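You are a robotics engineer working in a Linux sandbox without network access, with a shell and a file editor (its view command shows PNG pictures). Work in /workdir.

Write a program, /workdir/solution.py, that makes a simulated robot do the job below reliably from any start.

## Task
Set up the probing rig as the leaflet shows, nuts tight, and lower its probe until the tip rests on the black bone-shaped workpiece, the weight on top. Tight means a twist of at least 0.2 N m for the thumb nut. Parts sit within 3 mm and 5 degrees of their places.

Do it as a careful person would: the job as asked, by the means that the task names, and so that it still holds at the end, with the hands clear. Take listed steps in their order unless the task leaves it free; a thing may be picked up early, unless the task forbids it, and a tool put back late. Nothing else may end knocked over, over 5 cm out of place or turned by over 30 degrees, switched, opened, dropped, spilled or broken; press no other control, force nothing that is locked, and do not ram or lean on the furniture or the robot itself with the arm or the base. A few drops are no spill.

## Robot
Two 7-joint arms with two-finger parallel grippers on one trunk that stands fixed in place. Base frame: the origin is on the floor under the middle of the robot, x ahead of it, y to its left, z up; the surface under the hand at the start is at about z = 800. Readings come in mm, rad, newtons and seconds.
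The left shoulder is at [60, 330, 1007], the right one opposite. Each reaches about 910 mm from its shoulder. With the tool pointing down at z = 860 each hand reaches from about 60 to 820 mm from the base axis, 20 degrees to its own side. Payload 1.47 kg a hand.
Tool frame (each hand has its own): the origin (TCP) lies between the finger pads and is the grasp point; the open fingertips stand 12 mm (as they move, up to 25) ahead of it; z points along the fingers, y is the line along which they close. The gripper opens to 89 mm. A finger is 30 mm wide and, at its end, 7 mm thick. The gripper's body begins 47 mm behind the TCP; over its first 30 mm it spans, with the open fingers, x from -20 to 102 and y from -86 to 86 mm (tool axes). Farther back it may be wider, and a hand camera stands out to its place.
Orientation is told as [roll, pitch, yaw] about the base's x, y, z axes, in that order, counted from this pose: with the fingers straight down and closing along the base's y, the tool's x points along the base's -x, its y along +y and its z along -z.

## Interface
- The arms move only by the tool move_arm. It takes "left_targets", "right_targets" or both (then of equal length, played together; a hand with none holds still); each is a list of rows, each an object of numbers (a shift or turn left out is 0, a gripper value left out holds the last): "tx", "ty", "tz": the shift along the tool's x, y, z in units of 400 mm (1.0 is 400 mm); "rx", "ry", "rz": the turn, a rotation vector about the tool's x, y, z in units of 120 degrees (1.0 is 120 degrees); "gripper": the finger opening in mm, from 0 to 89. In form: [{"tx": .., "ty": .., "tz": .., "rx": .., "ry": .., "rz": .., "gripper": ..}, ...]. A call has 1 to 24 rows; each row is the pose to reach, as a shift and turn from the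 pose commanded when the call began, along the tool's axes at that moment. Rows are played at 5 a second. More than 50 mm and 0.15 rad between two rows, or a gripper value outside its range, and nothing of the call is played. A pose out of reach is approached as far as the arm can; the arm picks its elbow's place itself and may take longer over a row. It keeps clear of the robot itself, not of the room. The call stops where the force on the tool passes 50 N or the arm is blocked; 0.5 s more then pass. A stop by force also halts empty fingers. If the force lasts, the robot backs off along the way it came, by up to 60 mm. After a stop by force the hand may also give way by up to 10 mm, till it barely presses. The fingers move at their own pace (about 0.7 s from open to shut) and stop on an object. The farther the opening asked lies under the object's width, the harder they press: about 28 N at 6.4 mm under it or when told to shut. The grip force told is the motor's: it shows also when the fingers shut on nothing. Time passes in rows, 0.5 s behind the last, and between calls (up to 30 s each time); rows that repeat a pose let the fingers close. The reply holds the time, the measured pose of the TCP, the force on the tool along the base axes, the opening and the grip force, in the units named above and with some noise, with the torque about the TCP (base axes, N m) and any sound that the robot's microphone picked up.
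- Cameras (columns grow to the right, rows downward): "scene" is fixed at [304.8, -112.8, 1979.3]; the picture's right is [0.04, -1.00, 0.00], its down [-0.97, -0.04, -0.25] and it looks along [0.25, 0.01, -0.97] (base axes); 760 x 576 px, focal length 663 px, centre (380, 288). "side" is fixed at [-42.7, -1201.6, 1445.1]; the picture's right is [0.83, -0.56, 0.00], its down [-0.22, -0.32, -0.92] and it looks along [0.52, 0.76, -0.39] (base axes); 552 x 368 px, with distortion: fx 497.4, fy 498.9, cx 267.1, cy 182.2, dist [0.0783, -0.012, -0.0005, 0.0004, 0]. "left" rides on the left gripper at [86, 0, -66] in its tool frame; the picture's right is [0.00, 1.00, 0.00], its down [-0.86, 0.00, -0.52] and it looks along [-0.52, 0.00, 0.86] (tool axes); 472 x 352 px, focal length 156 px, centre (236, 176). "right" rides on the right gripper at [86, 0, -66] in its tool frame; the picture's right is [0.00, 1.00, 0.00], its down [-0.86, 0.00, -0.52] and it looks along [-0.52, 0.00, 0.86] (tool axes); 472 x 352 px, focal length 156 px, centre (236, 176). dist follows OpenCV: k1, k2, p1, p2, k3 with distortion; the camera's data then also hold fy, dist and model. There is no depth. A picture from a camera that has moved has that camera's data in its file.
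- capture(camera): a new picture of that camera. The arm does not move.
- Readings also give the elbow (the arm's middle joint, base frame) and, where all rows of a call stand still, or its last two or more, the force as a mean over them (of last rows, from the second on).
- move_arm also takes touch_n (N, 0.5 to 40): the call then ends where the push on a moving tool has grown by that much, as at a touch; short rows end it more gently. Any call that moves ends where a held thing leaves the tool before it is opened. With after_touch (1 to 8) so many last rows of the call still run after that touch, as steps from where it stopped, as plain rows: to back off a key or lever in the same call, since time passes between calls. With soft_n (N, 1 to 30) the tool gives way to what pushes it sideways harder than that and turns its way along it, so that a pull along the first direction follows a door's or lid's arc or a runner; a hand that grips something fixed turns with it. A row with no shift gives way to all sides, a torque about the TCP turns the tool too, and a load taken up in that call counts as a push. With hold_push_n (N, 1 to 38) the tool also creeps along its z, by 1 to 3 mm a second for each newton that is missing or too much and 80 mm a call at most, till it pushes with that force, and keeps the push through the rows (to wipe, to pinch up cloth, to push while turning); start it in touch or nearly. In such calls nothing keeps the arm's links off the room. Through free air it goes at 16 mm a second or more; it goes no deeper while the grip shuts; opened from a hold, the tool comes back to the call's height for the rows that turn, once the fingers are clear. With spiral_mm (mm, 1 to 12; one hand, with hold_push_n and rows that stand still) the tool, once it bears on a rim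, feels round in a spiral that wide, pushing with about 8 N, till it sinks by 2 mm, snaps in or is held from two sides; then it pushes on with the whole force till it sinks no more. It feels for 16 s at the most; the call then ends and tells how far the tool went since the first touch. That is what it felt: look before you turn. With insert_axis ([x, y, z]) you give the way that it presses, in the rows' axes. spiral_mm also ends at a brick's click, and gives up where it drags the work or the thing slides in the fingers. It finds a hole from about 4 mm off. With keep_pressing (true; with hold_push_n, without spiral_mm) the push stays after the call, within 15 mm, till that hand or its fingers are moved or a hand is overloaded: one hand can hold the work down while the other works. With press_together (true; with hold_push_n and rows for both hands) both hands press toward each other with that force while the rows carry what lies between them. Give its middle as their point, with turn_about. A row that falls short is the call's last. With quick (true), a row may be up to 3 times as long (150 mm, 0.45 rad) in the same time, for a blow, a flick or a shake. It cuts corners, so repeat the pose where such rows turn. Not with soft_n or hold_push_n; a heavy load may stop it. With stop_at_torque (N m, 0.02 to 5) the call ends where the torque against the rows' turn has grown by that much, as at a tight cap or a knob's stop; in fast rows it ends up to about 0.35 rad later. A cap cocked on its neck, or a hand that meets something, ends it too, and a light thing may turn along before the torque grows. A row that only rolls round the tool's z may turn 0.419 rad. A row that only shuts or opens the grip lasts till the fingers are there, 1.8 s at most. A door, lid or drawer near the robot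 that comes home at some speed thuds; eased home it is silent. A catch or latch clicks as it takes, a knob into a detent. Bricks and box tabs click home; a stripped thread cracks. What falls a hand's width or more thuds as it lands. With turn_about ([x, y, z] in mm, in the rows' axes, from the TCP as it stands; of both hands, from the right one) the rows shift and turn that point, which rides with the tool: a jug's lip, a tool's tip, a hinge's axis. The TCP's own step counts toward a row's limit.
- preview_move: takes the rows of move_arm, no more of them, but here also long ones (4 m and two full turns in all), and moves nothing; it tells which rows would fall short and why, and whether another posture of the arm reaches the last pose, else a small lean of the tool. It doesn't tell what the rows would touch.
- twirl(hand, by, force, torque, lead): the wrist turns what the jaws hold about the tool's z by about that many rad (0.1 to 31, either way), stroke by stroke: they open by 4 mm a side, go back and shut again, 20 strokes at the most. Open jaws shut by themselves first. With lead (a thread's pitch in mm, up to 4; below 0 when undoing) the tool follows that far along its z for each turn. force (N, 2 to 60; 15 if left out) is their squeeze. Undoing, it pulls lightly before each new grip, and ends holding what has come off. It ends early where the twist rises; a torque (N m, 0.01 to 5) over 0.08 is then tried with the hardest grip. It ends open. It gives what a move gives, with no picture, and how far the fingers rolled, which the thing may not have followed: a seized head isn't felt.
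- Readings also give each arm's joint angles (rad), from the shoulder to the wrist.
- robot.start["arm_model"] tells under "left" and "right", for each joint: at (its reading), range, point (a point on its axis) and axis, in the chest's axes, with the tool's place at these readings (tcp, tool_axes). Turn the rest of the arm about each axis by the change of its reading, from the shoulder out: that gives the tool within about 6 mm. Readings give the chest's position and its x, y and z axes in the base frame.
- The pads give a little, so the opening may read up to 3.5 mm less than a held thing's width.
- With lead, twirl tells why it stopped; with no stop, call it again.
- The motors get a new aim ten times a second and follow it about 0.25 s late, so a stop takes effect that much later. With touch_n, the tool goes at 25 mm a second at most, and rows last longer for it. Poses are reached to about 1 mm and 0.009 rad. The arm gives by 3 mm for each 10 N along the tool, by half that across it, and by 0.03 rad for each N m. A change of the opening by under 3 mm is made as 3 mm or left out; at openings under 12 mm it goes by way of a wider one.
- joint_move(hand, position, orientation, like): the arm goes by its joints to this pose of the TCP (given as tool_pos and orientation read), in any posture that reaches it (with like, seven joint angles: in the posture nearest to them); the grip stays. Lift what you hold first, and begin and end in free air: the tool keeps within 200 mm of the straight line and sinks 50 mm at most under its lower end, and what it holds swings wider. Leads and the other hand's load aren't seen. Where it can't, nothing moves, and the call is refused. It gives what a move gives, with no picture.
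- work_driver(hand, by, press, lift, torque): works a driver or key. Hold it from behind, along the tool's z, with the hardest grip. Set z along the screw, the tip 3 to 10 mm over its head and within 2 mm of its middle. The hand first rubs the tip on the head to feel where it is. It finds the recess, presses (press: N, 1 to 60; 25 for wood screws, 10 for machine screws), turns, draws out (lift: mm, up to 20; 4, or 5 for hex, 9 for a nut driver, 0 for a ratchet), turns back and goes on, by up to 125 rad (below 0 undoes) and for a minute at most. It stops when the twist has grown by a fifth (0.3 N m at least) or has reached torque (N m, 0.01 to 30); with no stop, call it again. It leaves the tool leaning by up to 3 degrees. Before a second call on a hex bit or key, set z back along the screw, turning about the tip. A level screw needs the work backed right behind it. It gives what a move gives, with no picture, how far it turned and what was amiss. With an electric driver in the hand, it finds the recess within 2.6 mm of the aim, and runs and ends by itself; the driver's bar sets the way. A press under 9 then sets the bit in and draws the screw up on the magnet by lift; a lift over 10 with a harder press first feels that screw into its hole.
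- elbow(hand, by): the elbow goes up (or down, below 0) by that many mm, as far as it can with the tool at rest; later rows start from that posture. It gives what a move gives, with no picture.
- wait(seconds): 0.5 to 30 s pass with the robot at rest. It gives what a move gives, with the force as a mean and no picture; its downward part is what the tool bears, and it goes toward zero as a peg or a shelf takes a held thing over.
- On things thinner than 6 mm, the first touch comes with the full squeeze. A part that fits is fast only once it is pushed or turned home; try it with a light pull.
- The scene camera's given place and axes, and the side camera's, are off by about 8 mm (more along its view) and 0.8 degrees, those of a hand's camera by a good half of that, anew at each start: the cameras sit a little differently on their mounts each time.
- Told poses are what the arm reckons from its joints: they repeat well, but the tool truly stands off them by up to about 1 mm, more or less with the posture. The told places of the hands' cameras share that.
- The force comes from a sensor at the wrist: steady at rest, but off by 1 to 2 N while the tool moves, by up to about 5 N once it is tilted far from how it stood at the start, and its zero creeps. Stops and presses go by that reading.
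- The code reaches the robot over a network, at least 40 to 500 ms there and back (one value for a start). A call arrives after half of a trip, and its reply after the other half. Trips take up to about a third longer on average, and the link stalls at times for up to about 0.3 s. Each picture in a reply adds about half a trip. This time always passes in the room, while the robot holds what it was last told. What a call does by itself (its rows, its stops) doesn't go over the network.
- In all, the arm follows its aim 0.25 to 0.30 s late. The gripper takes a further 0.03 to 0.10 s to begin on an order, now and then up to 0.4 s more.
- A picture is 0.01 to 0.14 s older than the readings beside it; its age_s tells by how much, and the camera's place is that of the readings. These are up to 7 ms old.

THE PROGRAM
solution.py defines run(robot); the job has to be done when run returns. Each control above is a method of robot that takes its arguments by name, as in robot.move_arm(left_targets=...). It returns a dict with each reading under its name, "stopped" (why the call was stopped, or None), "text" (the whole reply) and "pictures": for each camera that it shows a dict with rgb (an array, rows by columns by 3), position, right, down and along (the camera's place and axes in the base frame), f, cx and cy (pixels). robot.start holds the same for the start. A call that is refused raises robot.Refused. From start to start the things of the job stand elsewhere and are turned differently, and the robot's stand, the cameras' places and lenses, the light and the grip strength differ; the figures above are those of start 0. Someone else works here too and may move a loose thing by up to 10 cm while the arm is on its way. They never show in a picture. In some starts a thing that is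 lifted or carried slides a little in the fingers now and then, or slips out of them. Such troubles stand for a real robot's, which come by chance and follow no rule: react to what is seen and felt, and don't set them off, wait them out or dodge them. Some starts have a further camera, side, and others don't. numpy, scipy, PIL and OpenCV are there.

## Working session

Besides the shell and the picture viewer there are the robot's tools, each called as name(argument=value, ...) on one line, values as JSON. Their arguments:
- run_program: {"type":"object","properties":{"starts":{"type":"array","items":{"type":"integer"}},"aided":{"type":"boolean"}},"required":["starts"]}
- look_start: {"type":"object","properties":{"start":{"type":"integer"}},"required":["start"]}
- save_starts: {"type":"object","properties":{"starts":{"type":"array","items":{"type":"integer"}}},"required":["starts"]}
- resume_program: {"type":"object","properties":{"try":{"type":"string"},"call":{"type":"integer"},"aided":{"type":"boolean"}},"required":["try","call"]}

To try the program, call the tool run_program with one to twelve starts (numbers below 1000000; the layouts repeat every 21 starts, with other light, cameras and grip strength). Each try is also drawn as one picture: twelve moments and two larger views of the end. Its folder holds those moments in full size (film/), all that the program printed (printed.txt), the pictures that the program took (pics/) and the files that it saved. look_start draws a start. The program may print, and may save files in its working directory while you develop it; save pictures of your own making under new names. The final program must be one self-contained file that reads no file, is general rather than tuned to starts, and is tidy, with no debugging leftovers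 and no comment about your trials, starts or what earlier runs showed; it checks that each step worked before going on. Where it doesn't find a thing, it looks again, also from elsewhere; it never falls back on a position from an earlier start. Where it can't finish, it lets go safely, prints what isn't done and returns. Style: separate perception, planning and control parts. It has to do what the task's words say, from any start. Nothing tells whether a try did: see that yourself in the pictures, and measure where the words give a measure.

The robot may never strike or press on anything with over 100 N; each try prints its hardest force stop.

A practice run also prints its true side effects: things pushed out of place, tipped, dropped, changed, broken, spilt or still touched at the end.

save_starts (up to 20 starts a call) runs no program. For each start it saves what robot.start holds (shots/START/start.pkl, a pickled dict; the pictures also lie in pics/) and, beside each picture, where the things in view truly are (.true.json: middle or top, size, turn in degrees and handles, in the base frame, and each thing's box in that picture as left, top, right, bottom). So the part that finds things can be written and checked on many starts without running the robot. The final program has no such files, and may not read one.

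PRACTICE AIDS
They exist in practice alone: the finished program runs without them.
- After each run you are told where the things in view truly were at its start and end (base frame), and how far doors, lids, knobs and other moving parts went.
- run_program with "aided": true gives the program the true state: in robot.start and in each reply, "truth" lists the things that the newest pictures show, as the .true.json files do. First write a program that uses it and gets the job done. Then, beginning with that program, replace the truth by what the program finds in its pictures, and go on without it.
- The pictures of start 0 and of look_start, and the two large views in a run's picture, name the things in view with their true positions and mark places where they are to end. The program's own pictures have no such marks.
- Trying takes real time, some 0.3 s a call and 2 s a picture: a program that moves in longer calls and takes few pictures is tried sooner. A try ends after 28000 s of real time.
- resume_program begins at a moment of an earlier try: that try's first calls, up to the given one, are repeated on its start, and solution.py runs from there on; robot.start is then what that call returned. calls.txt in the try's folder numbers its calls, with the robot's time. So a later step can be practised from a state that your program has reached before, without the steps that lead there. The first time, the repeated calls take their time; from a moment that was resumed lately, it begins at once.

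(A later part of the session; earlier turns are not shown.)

```bash
cd /workdir && cat src/a_geometry.py src/b_shapes.py
```

```text
"""Sets up the probing rig as its leaflet shows.

The file has five parts: geometry, the shapes of things, perception, planning and control, followed by the job
itself. Lengths are in mm, angles in rad, and poses are 4 x 4 matrices in the robot's base frame.
"""

import functools
import itertools
import warnings
from dataclasses import dataclass

import cv2
import numpy as np
from scipy.optimize import least_squares
from scipy.spatial.transform import Rotation

# ======================================================================================================================
# Geometry
# ======================================================================================================================

UP = np.array([0.0, 0.0, 1.0])
FINGERS_DOWN = np.diag([-1.0, 1.0, -1.0])


def turn(vector):
    """Rotation matrices for one or many rotation vectors."""
    vector = np.asarray(vector, float)
    return Rotation.from_rotvec(vector.reshape(-1, 3)).as_matrix().reshape(vector.shape[:-1] + (3, 3))


def turn_vector(rotation):
    return Rotation.from_matrix(rotation).as_rotvec()


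def about(axis, angle):
    return turn(np.multiply.outer(angle, np.eye(3)["xyz".index(axis)]))


def pose(position=(0.0, 0.0, 0.0), rotation=np.eye(3)):
    position = np.asarray(position, float)
    result = np.zeros(np.broadcast_shapes(position.shape[:-1], rotation.shape[:-2]) + (4, 4))
    result[..., :3, :3], result[..., :3, 3], result[..., 3, 3] = rotation, position, 1.0
    return result


def inverse(frame):
    back = np.swapaxes(frame[..., :3, :3], -1, -2)
    return pose(-np.einsum("...ij,...j->...i", back, frame[..., :3, 3]), back)


def apply(frame, points):
    """Carries a point, or rows of points, out of one or many frames."""
    points = np.asarray(points, float)
    if points.ndim == 1:
        return frame[..., :3, :3] @ points + frame[..., :3, 3]
    return points @ np.swapaxes(frame[..., :3, :3], -1, -2) + frame[..., None, :3, 3]


def shifted(frame, shift):
    return pose(frame[..., :3, 3] + shift, frame[..., :3, :3])


def raised(frame, height):
    return shifted(frame, np.multiply.outer(height, UP))


def twisted(frame, twist, pivot):
    """The frame after a shift (twist[:3]) and a turn (twist[3:]) about the pivot."""
    spin = turn(twist[..., 3:])
    position = np.einsum("...ij,...j->...i", spin, frame[..., :3, 3] - pivot) + pivot + twist[..., :3]
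    return pose(position, spin @ frame[..., :3, :3])


def between(start, end, fraction):
    spin = turn(np.multiply.outer(fraction, turn_vector(end[:3, :3] @ start[:3, :3].T)))
    return pose(start[:3, 3] + np.multiply.outer(fraction, end[:3, 3] - start[:3, 3]), spin @ start[:3, :3])


def gap(first, second):
    """Distance and angle between two poses."""
    return (np.linalg.norm(first[:3, 3] - second[:3, 3]),
            np.linalg.norm(turn_vector(first[:3, :3] @ second[:3, :3].T)))


def unit(vector):
    return vector / (np.linalg.norm(vector, axis=-1, keepdims=True) + 1e-9)


def tilt(frame):
    return np.arccos(np.clip(frame[..., 2, 2], -1.0, 1.0))


def heading(frame):
    return np.arctan2(frame[..., 1, 0], frame[..., 0, 0])


def swing(source, target):
    """The smallest rotation that takes one unit vector onto another."""
    axis = np.cross(source, target)
    angle = np.arctan2(np.linalg.norm(axis, axis=-1), np.sum(source * target, -1))
    return turn(unit(axis + [1e-7, 0.0, 0.0]) * angle[..., None])


def levelled(frame, pivot=(0.0, 0.0, 0.0)):
    """The frame turned about one of its own points until its z is vertical."""
    rotation = swing(frame[:3, 2], UP) @ frame[:3, :3]
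    return pose(apply(frame, pivot) - rotation @ pivot, rotation)


def tool_rotation(facing, lean=0.0):
    """Fingers down with the camera towards `facing`; a positive lean points them that way and raises the camera."""
    return about("z", facing) @ about("y", -np.asarray(lean)) @ np.diag([1.0, -1.0, -1.0])


def rotation_from_axes(axes):
    return Rotation.from_matrix(np.transpose(axes)).as_matrix()


def rotation_from_reading(angles):
    return Rotation.from_euler("xyz", angles).as_matrix() @ FINGERS_DOWN


def reading_from_rotation(rotation):
    with warnings.catch_warnings():
        warnings.simplefilter("ignore")
        return Rotation.from_matrix(rotation @ FINGERS_DOWN).as_euler("xyz")


def lattice(*axes):
    return np.stack(np.meshgrid(*axes, indexing="ij"), -1).reshape(-1, len(axes))


def spaced(low, high, step):
    return np.linspace(low, high, int(np.ceil((high - low) / step - 1e-6)) + 1)


def circle(radius, centre=(0.0, 0.0), count=32):
    angles = np.arange(count) * 2 * np.pi / count
    return np.c_[np.cos(angles), np.sin(angles)] * radius + centre


def rectangle(x_low, x_high, y_low, y_high):
    return np.array([[x_low, y_low], [x_high, y_low], [x_high, y_high], [x_low, y_high]], float)


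def at_height(points, height):
    return np.c_[points, np.full(len(points), float(height))]


def prism(outline, low, high):
    return np.vstack([at_height(outline, low), at_height(outline, high)])


def walk(loop, step, least=8):
    """Evenly spaced points on a closed polygon, with their directions and their spacing."""
    closed = np.vstack([loop, loop[:1]])
    along = np.r_[0.0, np.cumsum(np.linalg.norm(np.diff(closed, axis=0), axis=1))]
    count = max(least, int(round(along[-1] / step)))

    def point(distance):
        return np.stack([np.interp(distance % along[-1], along, closed[:, k]) for k in range(2)], -1)

    stations = (np.arange(count) + 0.5) * along[-1] / count
    return point(stations), unit(point(stations + 1.5) - point(stations - 1.5)), along[-1] / count


def blend_outline(strokes, fillet, grow=0.0):
    """Outline of round-ended strokes (start, end, radius) with filleted inner corners, counter-clockwise."""
    scale, half = 5.0, 100.0
    canvas = np.zeros((int(2 * half * scale),) * 2, np.uint8)
    grid = lattice(*[np.arange(len(canvas)) / scale - half] * 2)[:, ::-1]
    for start, end, radius in strokes:
        start, span = np.array(start, float), np.subtract(end, start)
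        along = np.clip((grid - start) @ span / max(span @ span, 1e-9), 0.0, 1.0)
        inside = np.linalg.norm(grid - start - along[:, None] * span, axis=1) <= radius + fillet
        canvas |= inside.reshape(canvas.shape)
    depth = cv2.distanceTransform(canvas, cv2.DIST_L2, cv2.DIST_MASK_PRECISE) / scale
    loops, _ = cv2.findContours(np.uint8(depth > fillet - grow), cv2.RETR_EXTERNAL, cv2.CHAIN_APPROX_NONE)
    return loops[0][::-4, 0] / scale - half


# ======================================================================================================================
# Shapes of the parts, the bench and the hand
# ======================================================================================================================

METAL, DARK, RED, BRASS, BLUE = range(5)


@dataclass
class Marks:
    """What a shape shows to each of N eyes: M edge points with direction and visible length, and K colour spots."""

    points: np.ndarray
    tangents: np.ndarray
    lengths: np.ndarray
    spots: np.ndarray
    spot_weights: np.ndarray
    tones: np.ndarray


class Turned:
    """A body of revolution about z with its foot at the origin: sections (low, high, radius, tone) and a ball."""

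    printed = False
    round = True
    ELEVATIONS = np.radians(np.arange(-87.5, 88.0, 5.0))

    def __init__(self, name, sections, bore=0.0, ball=None, anchor=None):
        self.name, self.sections, self.bore, self.ball = name, sections, bore, ball
        self.solids = [section[:3] for section in sections]
        self.pieces = [prism(circle(radius, count=16), a, b) for low, high, radius in self.solids
                       for a, b in itertools.pairwise(spaced(low, high, 9.0))]
        if ball:
            centre, radius, _ = ball
            self.solids.append((centre - 0.55 * radius, centre + 0.55 * radius, 0.9 * radius))
            self.pieces.append(np.vstack([at_height(circle(radius * np.cos(a), count=12), centre + radius * np.sin(a))
                                          for a in np.radians([-80, -40, 0, 40, 80])]))
        self.skin = np.unique(np.vstack(self.pieces), axis=0)
        self.height = self.skin[:, 2].max()
        self.radius = max(solid[2] for solid in self.solids)
        self.anchor = np.array([0.0, 0.0, anchor or self.height / 2])
        self.size = max(self.height / 2, self.radius)
        self.cue = max(section[3] for section in sections)
        self.core = np.vstack([at_height(circle(0.6 * radius, count=4), z) for low, high, radius in self.solids
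                               for z in spaced(low + 2.0, high - 2.0, 6.0)])
        views = [self._seen_from(self.anchor + 170.0 * np.array([np.cos(e), 0.0, np.sin(e)]), self.size / 3.5)
                 for e in self.ELEVATIONS]
        self.table = [np.float32([view[k] for view in views]) for k in range(5)]
        self.tones = views[0][5]

    def contains(self, points):
        radii, heights = np.hypot(points[:, 0], points[:, 1]), points[:, 2]
        return np.any([(heights > low) & (heights < high) & (radii < radius) for low, high, radius in self.solids], 0)

    def marks(self, eyes, fine):
        azimuth = np.arctan2(eyes[:, 1], eyes[:, 0])
        reach = np.hypot(eyes[:, 0], eyes[:, 1])
        if fine:
            *arrays, tones = self._seen_from(np.array([reach[0], 0.0, eyes[0, 2]]), 1.8)
            points, tangents, lengths, spots, weights = (array[None] for array in arrays)
        else:
            elevation = np.arctan2(eyes[:, 2] - self.anchor[2], reach)
            index = np.clip((elevation / np.pi + 0.5) * len(self.ELEVATIONS), 0, len(self.ELEVATIONS) - 1).astype(int)
            points, tangents, lengths, spots, weights = (array[index] for array in self.table)
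            tones = self.tones
        spin = np.zeros((len(eyes), 3, 3), np.float32)
        spin[:, 0, 0] = spin[:, 1, 1] = np.cos(azimuth)
        spin[:, 0, 1], spin[:, 1, 0], spin[:, 2, 2] = np.sin(azimuth), -np.sin(azimuth), 1.0
        return Marks(points @ spin, tangents @ spin, lengths, spots @ spin, weights, tones)

    def _seen_from(self, eye, step):
        """Rims, limbs and colour spots as seen from an eye in the x-z plane."""
        edges, spots = [], []

        def add_ring(height, radius, shown=True):
            ring = circle(1.0, count=max(8, 2 * int(np.pi * radius / step)))
            edges.append((at_height(ring * radius, height), at_height(ring[:, ::-1] * [-1, 1], 0.0),
                          np.full(len(ring), shown * 2 * np.pi * radius / len(ring))))

        for height, radius in sorted({(z, r) for low, high, r, _ in self.sections for z in (low, high)}):
            add_ring(height, radius)
        if self.bore:
            add_ring(self.sections[-1][1], self.bore, eye[2] > self.height)
            add_ring(0.0, self.bore, eye[2] < 0.0)
        for low, high, radius, tone in self.sections:
            count = max(1, int(round((high - low) / step)))
            heights = low + (np.arange(count) + 0.5) * (high - low) / count
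            grazing = np.arccos(min(1.0, radius / max(eye[0], 1e-6)))
            for side in (-1.0, 1.0):
                limb = np.tile([radius * np.cos(grazing), side * radius * np.sin(grazing)], (count, 1))
                edges.append((np.c_[limb, heights], np.tile(UP, (count, 1)),
                              np.full(count, (grazing > 0.3) * (high - low) / count)))
            wall = radius * np.array([[0.87, -0.5], [0.87, 0.5]])
            face = circle(0.75 * radius, count=4)
            spots += [(p, tone, radius * (high - low)) for p in at_height(wall, (low + high) / 2)]
            spots += [(p, tone, radius * radius * 0.8) for p in at_height(face, high if eye[2] > high else low)]
        if self.ball:
            height, radius, tone = self.ball
            sight = unit(eye - height * UP)
            plane = np.array([[0.0, 1.0, 0.0], np.cross(sight, [0.0, 1.0, 0.0])])
            ring = circle(1.0, count=max(8, 2 * int(np.pi * radius / step)))
            edges.append((height * UP + radius * ring @ plane, (ring[:, ::-1] * [-1, 1]) @ plane,
                          np.full(len(ring), 2 * np.pi * radius / len(ring))))
            spots.append((height * UP + radius * sight, tone, np.pi * radius * radius))
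        points, tangents, lengths = (np.concatenate(column) for column in zip(*edges))
        places, tones, areas = (np.array(column) for column in zip(*spots))
        return points, tangents, lengths * self._open(points, eye), places, areas * self._open(places, eye), tones

    def _open(self, points, eye):
        """Which points the body itself does not hide from the eye."""
        rays = eye - points
        rise = np.where(np.abs(rays[:, 2]) < 1e-6, 1e-6, rays[:, 2])
        nearest = -np.sum(points[:, :2] * rays[:, :2], 1) / (np.sum(rays[:, :2] ** 2, 1) + 1e-9)
        hidden = np.zeros(len(points), bool)
        for low, high, radius in self.solids:
            first, last = np.sort([(low + 0.1 - points[:, 2]) / rise, (high - 0.1 - points[:, 2]) / rise], axis=0)
            closest = points[:, :2] + np.clip(nearest, np.maximum(first, 0.0), last)[:, None] * rays[:, :2]
            hidden |= (last > 0.0) & (np.hypot(*closest.T) < radius - 0.1)
        return ~hidden


class Flat:
    """Outlines drawn up along z from the origin, with round holes (centre, radius) through them."""

    round = False
    cue = DARK

    def __init__(self, name, outlines, height, holes=(), spots=(), tone=METAL, printed=False, coarse_step=8.0):
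        self.name, self.height, self.holes, self.printed = name, height, holes, printed
        self.outlines = outlines
        corners = np.vstack(outlines)
        self.anchor = np.r_[(corners.min(0) + corners.max(0)) / 2, height / 2]
        self.size = np.ptp(corners, axis=0).max() / 2
        self.spots = at_height(np.reshape(spots, (-1, 2)), height)
        self.tones = np.full(len(self.spots), tone)
        self.core = self.spots - height / 2 * UP
        self.edges = {False: self._edges(coarse_step, False), True: self._edges(2.5, not printed)}
        rim = np.vstack([walk(outline, 2.5)[0] for outline in outlines])
        self.skin = prism(rim, 0.0, height)
        cuts = spaced(corners[:, 0].min(), corners[:, 0].max(), 8.0)
        self.pieces = [prism(rim[(rim[:, 0] > a - 2.6) & (rim[:, 0] < b + 2.6)], 0.0, height)
                       for a, b in itertools.pairwise(cuts)] if holes else [prism(corners, 0.0, height)]

    def _edges(self, step, with_foot):
        """Rows of point, direction, length and whether the edge lies at the foot."""
        loops = [(outline, self.height) for outline in self.outlines]
        loops += [(circle(radius, centre), self.height) for centre, radius in self.holes]
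        loops += [(outline, 0.0) for outline in self.outlines if with_foot]
        rows = []
        for loop, height in loops:
            points, tangents, length = walk(loop, step)
            rows.append(np.c_[at_height(points, height), at_height(tangents, 0.0),
                              np.tile([length, height < self.height], (len(points), 1))])
        return np.float32(np.vstack(rows))

    def contains(self, points):
        outline = np.float32(self.outlines[0])
        return np.array([0.0 < z < self.height and cv2.pointPolygonTest(outline, (x, y), False) > 0
                         for x, y, z in points.tolist()])

    def marks(self, eyes, fine):
        edges = self.edges[fine]
        points, tangents, lengths, at_foot = edges[:, :3], edges[:, 3:6], edges[:, 6], edges[:, 7] > 0
        if fine:
            lengths = lengths * (~at_foot | (np.sum(np.cross(tangents, UP) * unit(eyes[0] - points), 1) > 0.1))
        return Marks(points[None], tangents[None], lengths * (eyes[:, 2:] > self.height), self.spots[None],
                     np.ones((1, len(self.spots))), self.tones)


BONE_STROKES = [((-40, 0), (-40, 0), 24.0), ((-40, 0), (40, 0), 11.0), ((40, 0), (40, 0), 16.0)]
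BOW_SPINE = [(-30.0, 0.0), (-17.4, 10.1), (0.0, 14.9), (17.4, 10.1), (30.0, 0.0)]
BOW_STROKES = [(a, b, 14.5) for a, b in itertools.pairwise(BOW_SPINE)]
BRIDGE_OUTLINE = np.vstack([circle(5.0, corner, 16)[np.arange(4 * k, 4 * k + 5) % 16]
                            for k, corner in enumerate([(112, 12), (-112, 12), (-112, -12), (112, -12)])])

DOWEL = Turned("dowel", [(0, 42, 6.0, METAL)])
ROUND = Turned("round workpiece", [(0, 26, 22.0, DARK)], bore=6.8)
BALL = Turned("datum ball", [(0, 11, 6.0, METAL), (11, 25, 11.0, METAL), (25, 37, 3.5, METAL)], ball=(46, 10.0, METAL))
COLUMN = Turned("column", [(0, 72, 11.0, METAL)], bore=5.0)
NUT = Turned("thumb nut", [(0, 5, 7.0, BRASS), (5, 16, 13.0, BRASS)], bore=4.0)
BUSH = Turned("guide bush", [(0, 11, 8.0, RED), (11, 25, 14.0, RED)], bore=6.0)
PROBE = Turned("probe", [(10, 85, 5.0, METAL), (85, 101, 11.0, DARK), (101, 107, 21.0, METAL), (107, 127, 21.0, BLUE),
                         (127, 133, 21.0, METAL), (133, 147, 4.0, METAL)], ball=(3, 3.0, RED), anchor=117)
WEIGHT = Turned("weight", [(0, 14, 24.0, DARK)], bore=5.0)
BONE = Flat("bone-shaped workpiece", [blend_outline(BONE_STROKES, 16.0)], 26.0, [((-40, 0), 6.8), ((40, 0), 6.8)],
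            [(-56, 0), (-40, 16), (-40, -16), (-22, 0), (-8, 0), (8, 0), (24, 0), (40, 11), (40, -11)], DARK)
BOW = Flat("bowed workpiece", [blend_outline(BOW_STROKES, 14.0)], 26.0, [((-30, 0), 6.8), ((30, 0), 6.8)],
           [(-38, -7), (-18, 4), (-18, 18), (0, 8), (0, 22), (18, 4), (18, 18), (38, -7)], DARK)
BRIDGE = Flat("bridge", [BRIDGE_OUTLINE], 12.0, [((-100, 0), 5.0), ((0, 0), 8.5), ((100, 0), 5.0)],
              [(x, y) for x in (-75, -30, 30, 75) for y in (-9, 9)], coarse_step=14.0)

# The base's frame has its origin in the middle of its top face.
BASE_THICKNESS, HOLE_DEPTH, STUD_HEIGHT = 18.0, 12.0, 98.0
BONE_PLACE, BOW_PLACE, ROUND_PLACE, BALL_PLACE = (0.0, 40.0), (-62.0, -52.0), (32.0, -45.0), (98.0, -45.0)
DOWEL_PLACES = [(-40.0, 40.0), (40.0, 40.0), (-92.0, -52.0), (-32.0, -52.0), ROUND_PLACE]
STUD_PLACES = [(-100.0, 40.0), (100.0, 40.0)]
BASE_OUTLINE = rectangle(-125, 125, -85, 85)
BASE = Flat("base", [BASE_OUTLINE], BASE_THICKNESS, spots=lattice([-110, -70, 0, 75, 110], [-70, 0, 75]), tone=DARK)
STUD = Turned("stud", [(0, STUD_HEIGHT, 4.0, METAL)])
BASE_PRINT = Flat("base print",
                  [blend_outline(BONE_STROKES, 16.0, 2.0) + BONE_PLACE, circle(24.0, ROUND_PLACE, 64),
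                   blend_outline(BOW_STROKES, 14.0, 2.0) + BOW_PLACE],
                  0.0, [(place, 8.0) for place in DOWEL_PLACES + [BALL_PLACE]], printed=True, coarse_step=6.0)

# The bench's frame has its origin on the table top, midway between the places of the two trays.
TABLE_LEVEL, TRAY_HEIGHT = 800.0, 6.0
TRAY_PLACES = [(0.0, 300.0), (0.0, -300.0)]
TRAY_OUTLINE = rectangle(-105, 105, -140, 140)
BOARD_OUTLINE = rectangle(135, 435, -143, 307) @ about("z", -0.0215)[:2, :2] + [7.7, -2.5]
TABLE_OUTLINE = rectangle(-380, 450, -625, 760)
TRAY = Flat("tray", [TRAY_OUTLINE], TRAY_HEIGHT, coarse_step=14.0)
BOARD = Flat("breadboard", [BOARD_OUTLINE], 14.5, coarse_step=14.0)
BENCH = Flat("bench", [TRAY_OUTLINE + place for place in TRAY_PLACES] + [BOARD_OUTLINE], TRAY_HEIGHT,
             spots=lattice([160, 200], [-110, 80, 270]), tone=DARK, coarse_step=30.0)
PLATE = Flat("steel plate", [rectangle(-20, 312, 483, 775)], 16.0)
BENCH_CLUTTER = ([prism(rectangle(200, 435, -143, 210), 15.0, 95.0)]
                 + [prism(circle(19.0, (x, 513), 12), 16.0, 34.0) for x in (5, 288)]
                 + [prism(rectangle(x, x + 8, -590, -158), 0.0, min(300.0, (x - 142) * 1.9)) for x in range(150, 330, 8)])
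SOCKET = Turned("socket", [(0, 8, 10.0, METAL)], bore=6.8)
TUBE = Turned("tube", [(0, 42, 9.5, METAL)], bore=6.0)
PEG = Turned("peg", [(0, 12, 4.0, METAL)])
REST = Flat("rest", [rectangle(-22, 22, -5, 5)], 10.0)
TUBE_PLACE = (0.0, 70.0)
TRAY_HOLDERS = [[(SOCKET, (-70.0, y)) for y in range(-108, 109, 54)] + [(SOCKET, (-5.0, 30.0))],
                [(TUBE, TUBE_PLACE), (PEG, (0.0, -40.0)), (PEG, (0.0, -100.0)), (PEG, (-70.0, -15.0)),
                 (REST, (75.0, -65.0)), (REST, (75.0, 65.0))]]

CAMERA_PLACE = np.array([86.0, 0.0, -66.0])


def finger_reach(opening):
    """How far the fingertips stand ahead of the tool's origin."""
    return np.sqrt(55.0 ** 2 - (opening / 2 - 9.0) ** 2) - 30.0


def finger_boxes(opening):
    """Pads and finger backs as (x, y, z) ranges in the tool's frame."""
    tip, half = finger_reach(opening), opening / 2
    one_side = [((-15, 15), (half, half + 7), (tip - 12, tip)), ((-15, 15), (half, half + 14), (tip - 50, tip - 12))]
    return one_side + [(x, (-y[1], -y[0]), z) for x, y, z in one_side]


def housing_boxes(opening):
    """Finger links, gripper body, connector, camera and wrist as (x, y, z) ranges in the tool's frame."""
    tip, half = finger_reach(opening), opening / 2
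    links = [((-14, 14), (half, half + 26), (tip - 62, tip - 42)),
             ((-10, 10), (half, 56 + 0.37 * opening), (-88, tip - 58))]
    return links + [(x, (-y[1], -y[0]), z) for x, y, z in links] + [
        ((-24, 32), (-54, 54), (-90, -46)), ((-35, 38), (-52, 52), (-160, -90)), ((-60, -25), (-25, 25), (-122, -80)),
        ((72, 114), (-19, 19), (-100, -60)), ((33, 80), (-7, 7), (-130, -88)), ((-42, 42), (-45, 45), (-230, -160))]


def box_skin(boxes, step):
    """Points on the faces of boxes."""
    skins = []
    for box in boxes:
        points = lattice(*[spaced(low, high, step) for low, high in box])
        skins.append(points[np.any((points == np.min(box, 1)) | (points == np.max(box, 1)), axis=1)])
    return np.vstack(skins)


@dataclass(eq=False)
class Part:
    """A part whose pose is known."""

    shape: object
    pose: np.ndarray
    support: float = 1.0

    @property
    def centre(self):
        return apply(self.pose, self.shape.anchor)

    def pieces(self):
        return [apply(self.pose, piece) for piece in self.shape.pieces]


class Terrain:
    """A height map of convex pieces on the table."""

    CELL, CORNER, SHAPE = 1.5, np.array([100.0, -800.0]), (640, 1120)

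    def __init__(self, floor, pieces):
        self.floor = floor
        self.maps = {0.0: np.full(self.SHAPE, floor, np.float32)}
        for piece in sorted(pieces, key=lambda corners: corners[:, 2].max()):
            cells = np.int32(np.rint((piece[:, 1::-1] - self.CORNER[::-1]) / self.CELL * 16))
            cv2.fillConvexPoly(self.maps[0.0], cv2.convexHull(cells), float(piece[:, 2].max()), shift=4)

    def height(self, points, margin=0.0):
        """The greatest height within `margin` of each point."""
        if margin not in self.maps:
            reach = np.arange(-int(margin / self.CELL), int(margin / self.CELL) + 1) * self.CELL
            self.maps[margin] = cv2.dilate(self.maps[0.0], np.uint8(np.hypot(*np.meshgrid(reach, reach)) <= margin))
        row, column = (np.clip((points[..., k] - self.CORNER[k]) / self.CELL + 0.5, 0, self.SHAPE[k] - 1).astype(np.int32)
                       for k in range(2))
        return self.maps[margin].ravel()[row * self.SHAPE[1] + column]

    def headroom(self, points, margin):
        """How far each set of points stays above everything within `margin` of it."""
        return np.min(points[..., 2] - self.height(points, margin), -1)
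```

```bash
cd /workdir && cat src/c_perception.py
```

```text
# ======================================================================================================================
# Perception
# ======================================================================================================================

DIRECTIONS = 8


def told_camera(picture):
    return pose(picture["position"], rotation_from_axes([picture["right"], picture["down"], picture["along"]]))


class View:
    """A picture with its camera, its edge and colour maps, and the place of the hand that took it."""

    def __init__(self, picture, told, correction=np.eye(4), tool=None, opening=None):
        self.told = told
        self.focal, self.centre = float(picture["f"]), np.array([picture["cx"] - 0.5, picture["cy"] - 0.5])
        self.tool, self.opening = tool, opening
        self.image = cv2.GaussianBlur(np.float32(picture["rgb"]), (0, 0), 0.7)
        self.rows, self.columns = self.image.shape[:2]
        self.correct(correction)
        self._find_tones()
        self._find_edges(np.float32(picture["rgb"]))

    def correct(self, correction):
        """Takes the camera's true seat on its mount into account."""
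        self.camera = self.told @ correction
        self.eye = self.camera[:3, 3]
        self.to_camera = inverse(self.camera)
        self.depth = self.hand_depth = np.full((self.rows, self.columns), np.inf, np.float32)
        if self.tool is not None:
            boxes = finger_boxes(self.opening) + housing_boxes(self.opening)[:5]
            for box in boxes:
                self._paint(self.depth, apply(self.tool, lattice(*box)), 0.0)
            self.depth = self.hand_depth = cv2.erode(self.depth, np.ones((3, 3)))

    def project(self, points):
        local = apply(self.to_camera, points)
        return local[..., :2] * self.focal / np.maximum(local[..., 2:], 5.0) + self.centre, local[..., 2]

    def hide_behind(self, parts, plates=()):
        """Notes at what depth known parts cover the picture, and blanks out the edges of known plates."""
        self.depth = np.full_like(self.hand_depth, np.inf)
        pieces = [piece for part in parts for piece in part.pieces()]
        pixels, depths = self.project(np.reshape([piece.mean(0) for piece in pieces], (-1, 3)))
        for index in np.argsort(-depths):
            if depths[index] > 20.0 and np.abs(pixels[index] - self.centre).max() < self.columns:
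                self._paint(self.depth, pieces[index], depths[index])
        self.depth = np.minimum(cv2.erode(self.depth, np.ones((3, 3))), self.hand_depth)
        blank = np.zeros(self.depth.shape, np.uint8)
        for plate in plates:
            pixels, depths, _, lengths, _ = outline_in(self, plate.shape, plate.pose[None], True)
            blank.ravel()[self.cells(pixels[0], depths[0])[0][lengths[0] > 0.0]] = 1
        self.depth[cv2.dilate(blank, np.ones((3, 3))) > 0] = 0.0

    def cells(self, pixels, depths, slack=6.0):
        """Flat pixel indices of projected points, and whether the points are in plain view."""
        column, row = np.rint(pixels[..., 0]).astype(np.int32), np.rint(pixels[..., 1]).astype(np.int32)
        inside = (column > 1) & (column < self.columns - 2) & (row > 1) & (row < self.rows - 2) & (depths > 20.0)
        index = (row * self.columns + column) * inside
        return index, inside & (self.depth.ravel()[index] > depths + slack)

    def _paint(self, canvas, points, value):
        pixels = np.clip(self.project(points)[0], -3000, 3000)
        cv2.fillConvexPoly(canvas, cv2.convexHull(np.int32(np.rint(pixels))), float(value))

    def _find_tones(self):
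        colours = self.image[self.hand_depth > 0][::7]
        light = colours.sum(1)
        table = np.median(colours[(light >= np.percentile(light, 65)) & (light <= np.percentile(light, 92))], 0)
        table = np.maximum(table, table[0] * np.array([1.0, 0.8, 0.65]))
        red, green, blue = np.moveaxis((self.image + 6.0) / (table + 6.0), -1, 0)
        is_red = (red > 1.55 * green) & (red > 1.4 * blue) & (red > 0.22)
        is_brass = (blue < 0.62 * green) & (green > 0.62 * red) & (red > 0.2)
        is_blue = (blue > 1.75 * red) & (blue > 0.25)
        plain = ~(is_red | is_brass | is_blue)
        self.tones = np.stack([plain, plain & (green < 0.52), is_red, is_brass, is_blue]).reshape(5, -1)

    def _find_edges(self, raw):
        smooth = cv2.GaussianBlur(raw, (0, 0), 1.0)
        crisp = smooth - 0.6 * cv2.GaussianBlur(raw, (0, 0), 3.0)
        dx, dy = (cv2.Sobel(crisp, cv2.CV_32F, *order, scale=1 / 8) for order in ((1, 0), (0, 1)))
        xx, yy, xy = (dx * dx).mean(2), (dy * dy).mean(2), (dx * dy).mean(2)
        steepness = np.sqrt(np.hypot(xx - yy, 2 * xy))
        angle = 0.5 * np.arctan2(2 * xy, xx - yy)
        self.noise = max(0.3, float(np.percentile(steepness[self.hand_depth > 0], 45)))
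        column, row = np.meshgrid(np.arange(self.columns, dtype=np.float32), np.arange(self.rows, dtype=np.float32))
        crest = np.ones(steepness.shape, bool)
        for side in (-1.0, 1.0):
            crest &= steepness >= cv2.remap(steepness, column + side * np.cos(angle), row + side * np.sin(angle),
                                            cv2.INTER_LINEAR)
        floor = 2.6 * self.noise + 0.2 * cv2.dilate(steepness, np.ones((7, 7)))
        strength = crest * steepness ** 3 / (steepness ** 3 + floor ** 3)
        narrow, wide = [], []
        for k in range(DIRECTIONS):
            aligned = np.float32(strength * np.maximum(np.cos(2 * (angle - k * np.pi / DIRECTIONS)), 0.0) ** 2)
            narrow.append(cv2.GaussianBlur(cv2.dilate(aligned, np.ones((3, 3))) * 0.7 + aligned * 0.3, (0, 0), 0.5))
            spread = cv2.GaussianBlur(cv2.dilate(aligned, np.ones((3, 3))), (0, 0), 1.3)
            wide.append(np.clip(1.3 * (spread - 0.6 * cv2.blur(spread, (17, 17))), 0.0, 1.0))
        self.near = [cv2.dilate(np.uint8(tone).reshape(crest.shape), np.ones((9, 9))).ravel()
                     for tone in (strength > 0.35, *self.tones[1:])]
        self.edges = {False: np.uint8(np.array(narrow) * 255).ravel(), True: np.uint8(np.array(wide) * 255).ravel()}


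def outline_in(view, shape, poses, fine):
    """A shape's marks in a view: pixels, depths, unit normals and lengths in pixels, with the marks themselves."""
    relative = np.float32(view.to_camera @ poses)
    eyes = -np.einsum("nji,nj->ni", relative[:, :3, :3], relative[:, :3, 3])
    marks = shape.marks(eyes, fine)
    spin = np.swapaxes(relative[:, :3, :3], 1, 2)
    points, tangents = marks.points @ spin + relative[:, None, :3, 3], marks.tangents @ spin
    depths = np.maximum(points[..., 2], 5.0)
    rays = points[..., :2] / depths[..., None]
    run = tangents[..., :2] - rays * tangents[..., 2:]
    stretch = np.sqrt(run[..., 0] ** 2 + run[..., 1] ** 2) + 1e-6
    normals = np.stack([-run[..., 1], run[..., 0]], -1) / stretch[..., None]
    return rays * view.focal + np.float32(view.centre), depths, normals, marks.lengths * stretch * view.focal / depths, marks


def score(shape, poses, views, wide=False):
    """How well the views bear out each pose, from 0 to 1: edges where they belong, and the right colours."""
    found, sought, right_colour, coloured = np.zeros((4, len(poses)), np.float32)
    centres = apply(poses, shape.anchor)
    for view in views:
        pixels, depths = view.project(centres)
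        margin = shape.size * view.focal / np.maximum(depths, 20.0)
        near = (depths > 20.0) & np.all(np.abs(pixels - view.centre) < view.centre + margin[:, None], axis=1)
        if view.tool is not None:
            near &= np.linalg.norm(centres - view.eye, axis=1) < 330.0 + shape.size
        chosen = np.flatnonzero(near)
        for batch in np.array_split(chosen, len(chosen) // 1500 + 1) if len(chosen) else ():
            pixels, depths, normals, lengths, marks = outline_in(view, shape, poses[batch], False)
            index, seen = view.cells(pixels, depths)
            direction = np.rint(np.arctan2(normals[..., 1], normals[..., 0]) * (DIRECTIONS / np.pi)).astype(np.int32)
            lengths = lengths * seen
            response = view.edges[wide][(direction % DIRECTIONS) * (view.rows * view.columns) + index]
            found[batch] += np.sum(lengths * response, 1) / 255
            sought[batch] += lengths.sum(1)
            if len(marks.tones):
                index, seen = view.cells(*view.project(apply(poses[batch], marks.spots)))
                weights = marks.spot_weights * seen
                right_colour[batch] += np.sum(weights * view.tones[marks.tones, index], 1)
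                coloured[batch] += weights.sum(1)
    return found / (sought + 40.0) * (0.15 + 0.85 * (right_colour + 1e-3) / (coloured + 1e-3))


def best_apart(shape, poses, scores, count, spacing, angle=0.5):
    """Indices of the best poses that differ from one another."""
    order = np.argsort(-scores)[:6000]
    centres, axes = apply(poses[order], shape.anchor), poses[order, :3, 2 if shape.round else 0]
    alive, kept = np.ones(len(order), bool), []
    while alive.any() and len(kept) < count:
        k = np.argmax(alive)
        kept.append(order[k])
        alive &= (np.linalg.norm(centres - centres[k], axis=1) > spacing) | (axes @ axes[k] < np.cos(angle))
    return np.array(kept, int)


def climb(shape, poses, views, spread, rounds=6, tries=40):
    """Improves each pose by a shrinking random search; `spread` holds the first step sizes along and about x, y, z."""
    random = np.random.default_rng(0)
    for k in range(rounds):
        steps = random.normal(size=(len(poses), tries, 6)) * spread * 0.72 ** k
        steps[:, 0] = 0.0
        trials = twisted(poses[:, None], steps, apply(poses, shape.anchor)[:, None])
        scores = score(shape, trials.reshape(-1, 4, 4), views, wide=k < rounds // 2).reshape(len(poses), tries)
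        poses = trials[np.arange(len(poses)), scores.argmax(1)]
    return poses, scores.max(1)


def match_edges(view, shape, frame, width):
    """Looks for the edge (or printed line) next to each visible mark.

    Gives the marks' places, how far their pictures move along the normal for a shift of one mm, the offsets to the
    edges in pixels, the edges' strengths from 0 to 1, and the marks' lengths in pixels."""
    pixels, depths, normals, lengths, marks = outline_in(view, shape, frame[None], True)
    keep = view.cells(pixels[0], depths[0], -4.0)[1] & (lengths[0] > 0.05)
    pixels, depths, normals, lengths = (array[0][keep] for array in (pixels, depths, normals, lengths))
    if len(pixels) < 4:
        return None
    reach = np.ceil(2.5 * width) + 3.0
    offsets = np.arange(-reach, reach + 0.1, 0.5)
    profile = 0.0
    for aside in (-1.0, 0.0, 1.0):
        path = pixels[:, None] + normals[:, None] * offsets[:, None] + aside * normals[:, None, ::-1] * [-1, 1]
        profile += cv2.remap(view.image, np.float32(path), None, cv2.INTER_LINEAR, borderMode=cv2.BORDER_REPLICATE) / 3
    if shape.printed:
        grey = profile.mean(2)
        signal, offsets = np.maximum(grey[:, 4:-4] - np.maximum(grey[:, :-8], grey[:, 8:]), 0.0) / 4, offsets[4:-4]
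        peaks = grey[:, 4:-4]
    else:
        signal, offsets = np.sqrt(np.mean((profile[:, 3:] - profile[:, :-3]) ** 2, 2)) / 1.5, offsets[:-3] + 0.75
        peaks = signal
    floor = 4.5 * view.noise + 0.25 * signal.max(1, keepdims=True)
    strength = (signal ** 3 / (signal ** 3 + floor ** 3))[:, 1:-1]
    before, here, after = peaks[:, :-2], peaks[:, 1:-1], peaks[:, 2:]
    strength *= (here >= before) & (here > after)
    places = offsets[1:-1] + np.clip(0.25 * (before - after) / np.minimum(before + after - 2 * here, -1e-6), -0.3, 0.3)
    choice = np.argmax(strength * np.exp(-0.5 * (places / width) ** 2), 1)
    rows = np.arange(len(pixels))
    slope = np.c_[normals * view.focal, -np.sum(normals * (pixels - view.centre), 1)] / depths[:, None]
    return (apply(frame, marks.points[0][keep]), slope @ view.camera[:3, :3].T, places[rows, choice],
            strength[rows, choice], lengths)


@dataclass
class Fit:
    pose: np.ndarray
    support: float
    seen: float
    information: np.ndarray


def fit(shape, frame, views, spread, widths=(2.5, 2.0, 1.5, 1.2, 1.0, 0.8, 0.8), play=0.6, axes=np.eye(3)):
    """Draws a pose onto the edges in the views.

    `spread` is how far the pose may be off along and about `axes`; `play` is how far each camera may be off."""
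    start = frame
    pivot = apply(frame, shape.anchor)
    basis = np.kron(np.eye(2), axes) * spread
    state = np.zeros(6 + 3 * len(views))
    support = seen = 0.0
    for width in widths:
        matrix, vector = np.eye(len(state)), -state.copy()
        support = seen = 0.0
        for k, view in enumerate(views):
            own = np.r_[0:6, 6 + 3 * k:9 + 3 * k]
            matched = match_edges(view, shape, shifted(frame, play * state[own[6:]]), width)
            if matched is None:
                continue
            points, slopes, offsets, strengths, lengths = matched
            jacobian = np.c_[np.c_[slopes, np.cross(points - pivot, slopes)] @ basis, play * slopes]
            weights = strengths * np.minimum(lengths, 4.0) / (1 + (offsets / (0.7 * width)) ** 2) ** 2
            matrix[np.ix_(own, own)] += jacobian.T @ (jacobian * weights[:, None])
            vector[own] += jacobian.T @ (weights * offsets)
            support += np.sum(lengths * strengths * np.exp(-0.5 * (offsets / 0.8) ** 2))
            seen += lengths.sum()
        state += 1.25 * np.linalg.solve(matrix, vector) if width > widths[-1] else np.linalg.solve(matrix, vector)
        frame = twisted(start, basis @ state[:6], pivot)
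    covariance = basis @ np.linalg.inv(matrix)[:6, :6] @ basis.T
    return Fit(frame, support / (seen + 30.0), seen, np.linalg.inv(covariance + 1e-10 * np.eye(6)))


def around(frame, pivot, reach, step, angles):
    """Poses shifted over the table and turned about the vertical."""
    shifts = spaced(-reach, reach, step)
    moves = lattice(shifts, shifts, [0.0], [0.0], [0.0], angles)
    return twisted(frame, moves, apply(frame, pivot))


def find_in_scene(shape, view, places, angles):
    """The best few poses of a large flat thing in the scene camera's picture."""
    poses = pose(places[:, None], about("z", angles)).reshape(-1, 4, 4)
    dark = view.tones[DARK][view.cells(*view.project(apply(poses, shape.spots[::2])))[0]].mean(1)
    poses = poses[dark > 0.6]
    if not len(poses):
        return []
    poses = poses[best_apart(shape, poses, score(shape, poses, [view], wide=True), 8, 25.0, 0.2)]
    poses, scores = climb(shape, poses, [view], np.array([4, 4, 6, 0, 0, 3.0 / shape.size]), rounds=8)
    return [poses[k] for k in np.argsort(-scores)]


def find_print(view, guess, reach, angles):
    """Fits the base's printed pattern in one picture, searching round a guess."""
    poses = around(guess, np.zeros(3), reach, 2.5, angles)
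    poses = poses[best_apart(BASE_PRINT, poses, score(BASE_PRINT, poses, [view], wide=True), 4, 6.0, 0.1)]
    poses, scores = climb(BASE_PRINT, poses, [view], np.array([2, 2, 4, 0.01, 0.01, 0.02]), rounds=8, tries=60)
    return fit(BASE_PRINT, poses[scores.argmax()], [view], np.array([9, 9, 9, 0.03, 0.03, 0.05]), play=0.0)


def find_plate(shape, views, guess, reach, turned):
    """Fits a tray or board that lies flat near a guess."""
    poses = around(guess, shape.anchor, reach, 4.0, spaced(-turned, turned, 0.025))
    poses = poses[best_apart(shape, poses, score(shape, poses, views, wide=True), 3, 8.0, 0.05)]
    fits = [fit(shape, frame, views, np.array([3.0, 3.0, 1e-3, 1e-5, 1e-5, 0.02])) for frame in poses]
    return max(fits, key=lambda found: found.support).pose


def calibrate(sightings, base):
    """Finds the base and the seat of each hand camera from fits (hand, view, fit) made with the told cameras."""
    hands = sorted({hand for hand, _, _ in sightings})
    arm_error = np.diag([0.5] * 3 + [0.002] * 3) ** 2
    whiten = [np.linalg.cholesky(np.linalg.inv(np.linalg.inv(found.information) + arm_error)).T
              for _, _, found in sightings]

    def unpack(values):
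        seats = {hand: pose(values[3 + 6 * k:6 + 6 * k], turn(values[6 + 6 * k:9 + 6 * k]))
                 for k, hand in enumerate(hands)}
        return pose([values[0], values[1], base[2, 3]], about("z", values[2])), seats

    def misfit(values):
        frame, seats = unpack(values)
        rows = [values[3:] / np.tile([8.0] * 3 + [0.012] * 3, len(hands))]
        for (hand, view, found), scale in zip(sightings, whiten):
            expected = view.told @ inverse(view.told @ seats[hand]) @ frame
            shift = apply(expected, BASE_PRINT.anchor) - apply(found.pose, BASE_PRINT.anchor)
            rows.append(scale @ np.r_[shift, turn_vector(expected[:3, :3] @ found.pose[:3, :3].T)])
        return np.concatenate(rows)

    start = np.r_[base[:2, 3], heading(base), np.zeros(6 * len(hands))]
    return unpack(least_squares(misfit, start, loss="soft_l1", f_scale=2.0, x_scale="jac").x)


def resting_poses(shape, places, rotations):
    """The shape in each rotation with its anchor over each place and its lowest point at that place's height."""
    turned = shape.anchor @ np.swapaxes(rotations, 1, 2)
    turned[:, 2] = np.min(rotations[:, 2] @ shape.skin.T, 1)
    return pose(places[:, None] - turned, rotations).reshape(-1, 4, 4)


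def likely_places(shape, views, places, height):
    """The places over which most views show the shape's colour or, for bare metal, some edge."""
    points = places + (height if shape.round else shape.height + 3.0) * UP
    hits, looks = np.zeros((2, len(places)))
    for view in views:
        index, seen = view.cells(*view.project(points))
        seen &= np.linalg.norm(points - view.eye, axis=1) < 330.0
        hits += seen * view.near[shape.cue][index]
        looks += seen
    return places[hits > 0.55 * looks + 0.3]


def overlap(first, second):
    """Whether two parts would take up the same room."""
    if np.linalg.norm(first.centre - second.centre) > 2.0 * (first.shape.size + second.shape.size):
        return False
    return any(np.any(one.shape.contains(apply(inverse(one.pose) @ other.pose, other.shape.core)))
               for one, other in ((first, second), (second, first)))


def refine(shape, frame, views):
    return fit(shape, frame, views, np.array([3.0] * 3 + [min(0.15, 3.0 / shape.size)] * 3))


def grounded(shape, poses, ground):
    """Which poses rest on or near the ground without lying inside it."""
    return (ground.headroom(apply(poses, shape.core), 0.0) > -1.0) & (ground.headroom(apply(poses, shape.skin), 0.0) < 14.0)


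def find_parts(shape, views, ground, places, rotations, count):
    """Candidates for a part that rests at one of the places in about one of the rotations."""
    height = np.median(apply(resting_poses(shape, np.zeros((1, 3)), rotations), shape.anchor)[:, 2])
    poses = resting_poses(shape, likely_places(shape, views, places, height), rotations)
    poses = poses[ground.headroom(apply(poses, shape.core[::3]), 0.0) > -7.0]
    if not len(poses):
        return []
    poses = poses[best_apart(shape, poses, score(shape, poses, views, wide=True), 10 + 4 * count, 7.0)]
    poses, scores = climb(shape, poses, views, np.array([2.0] * 3 + [min(0.15, 4.0 / shape.size)] * 3))
    scores *= grounded(shape, poses, ground)
    fits = [refine(shape, poses[k], views) for k in best_apart(shape, poses, scores, count + 2, 7.0)]
    poses = np.array([found.pose for found in fits])
    scores = score(shape, poses, views) * grounded(shape, poses, ground)
    return [Part(shape, found.pose, float(np.sqrt(found.support * value))) for found, value in zip(fits, scores)]
```

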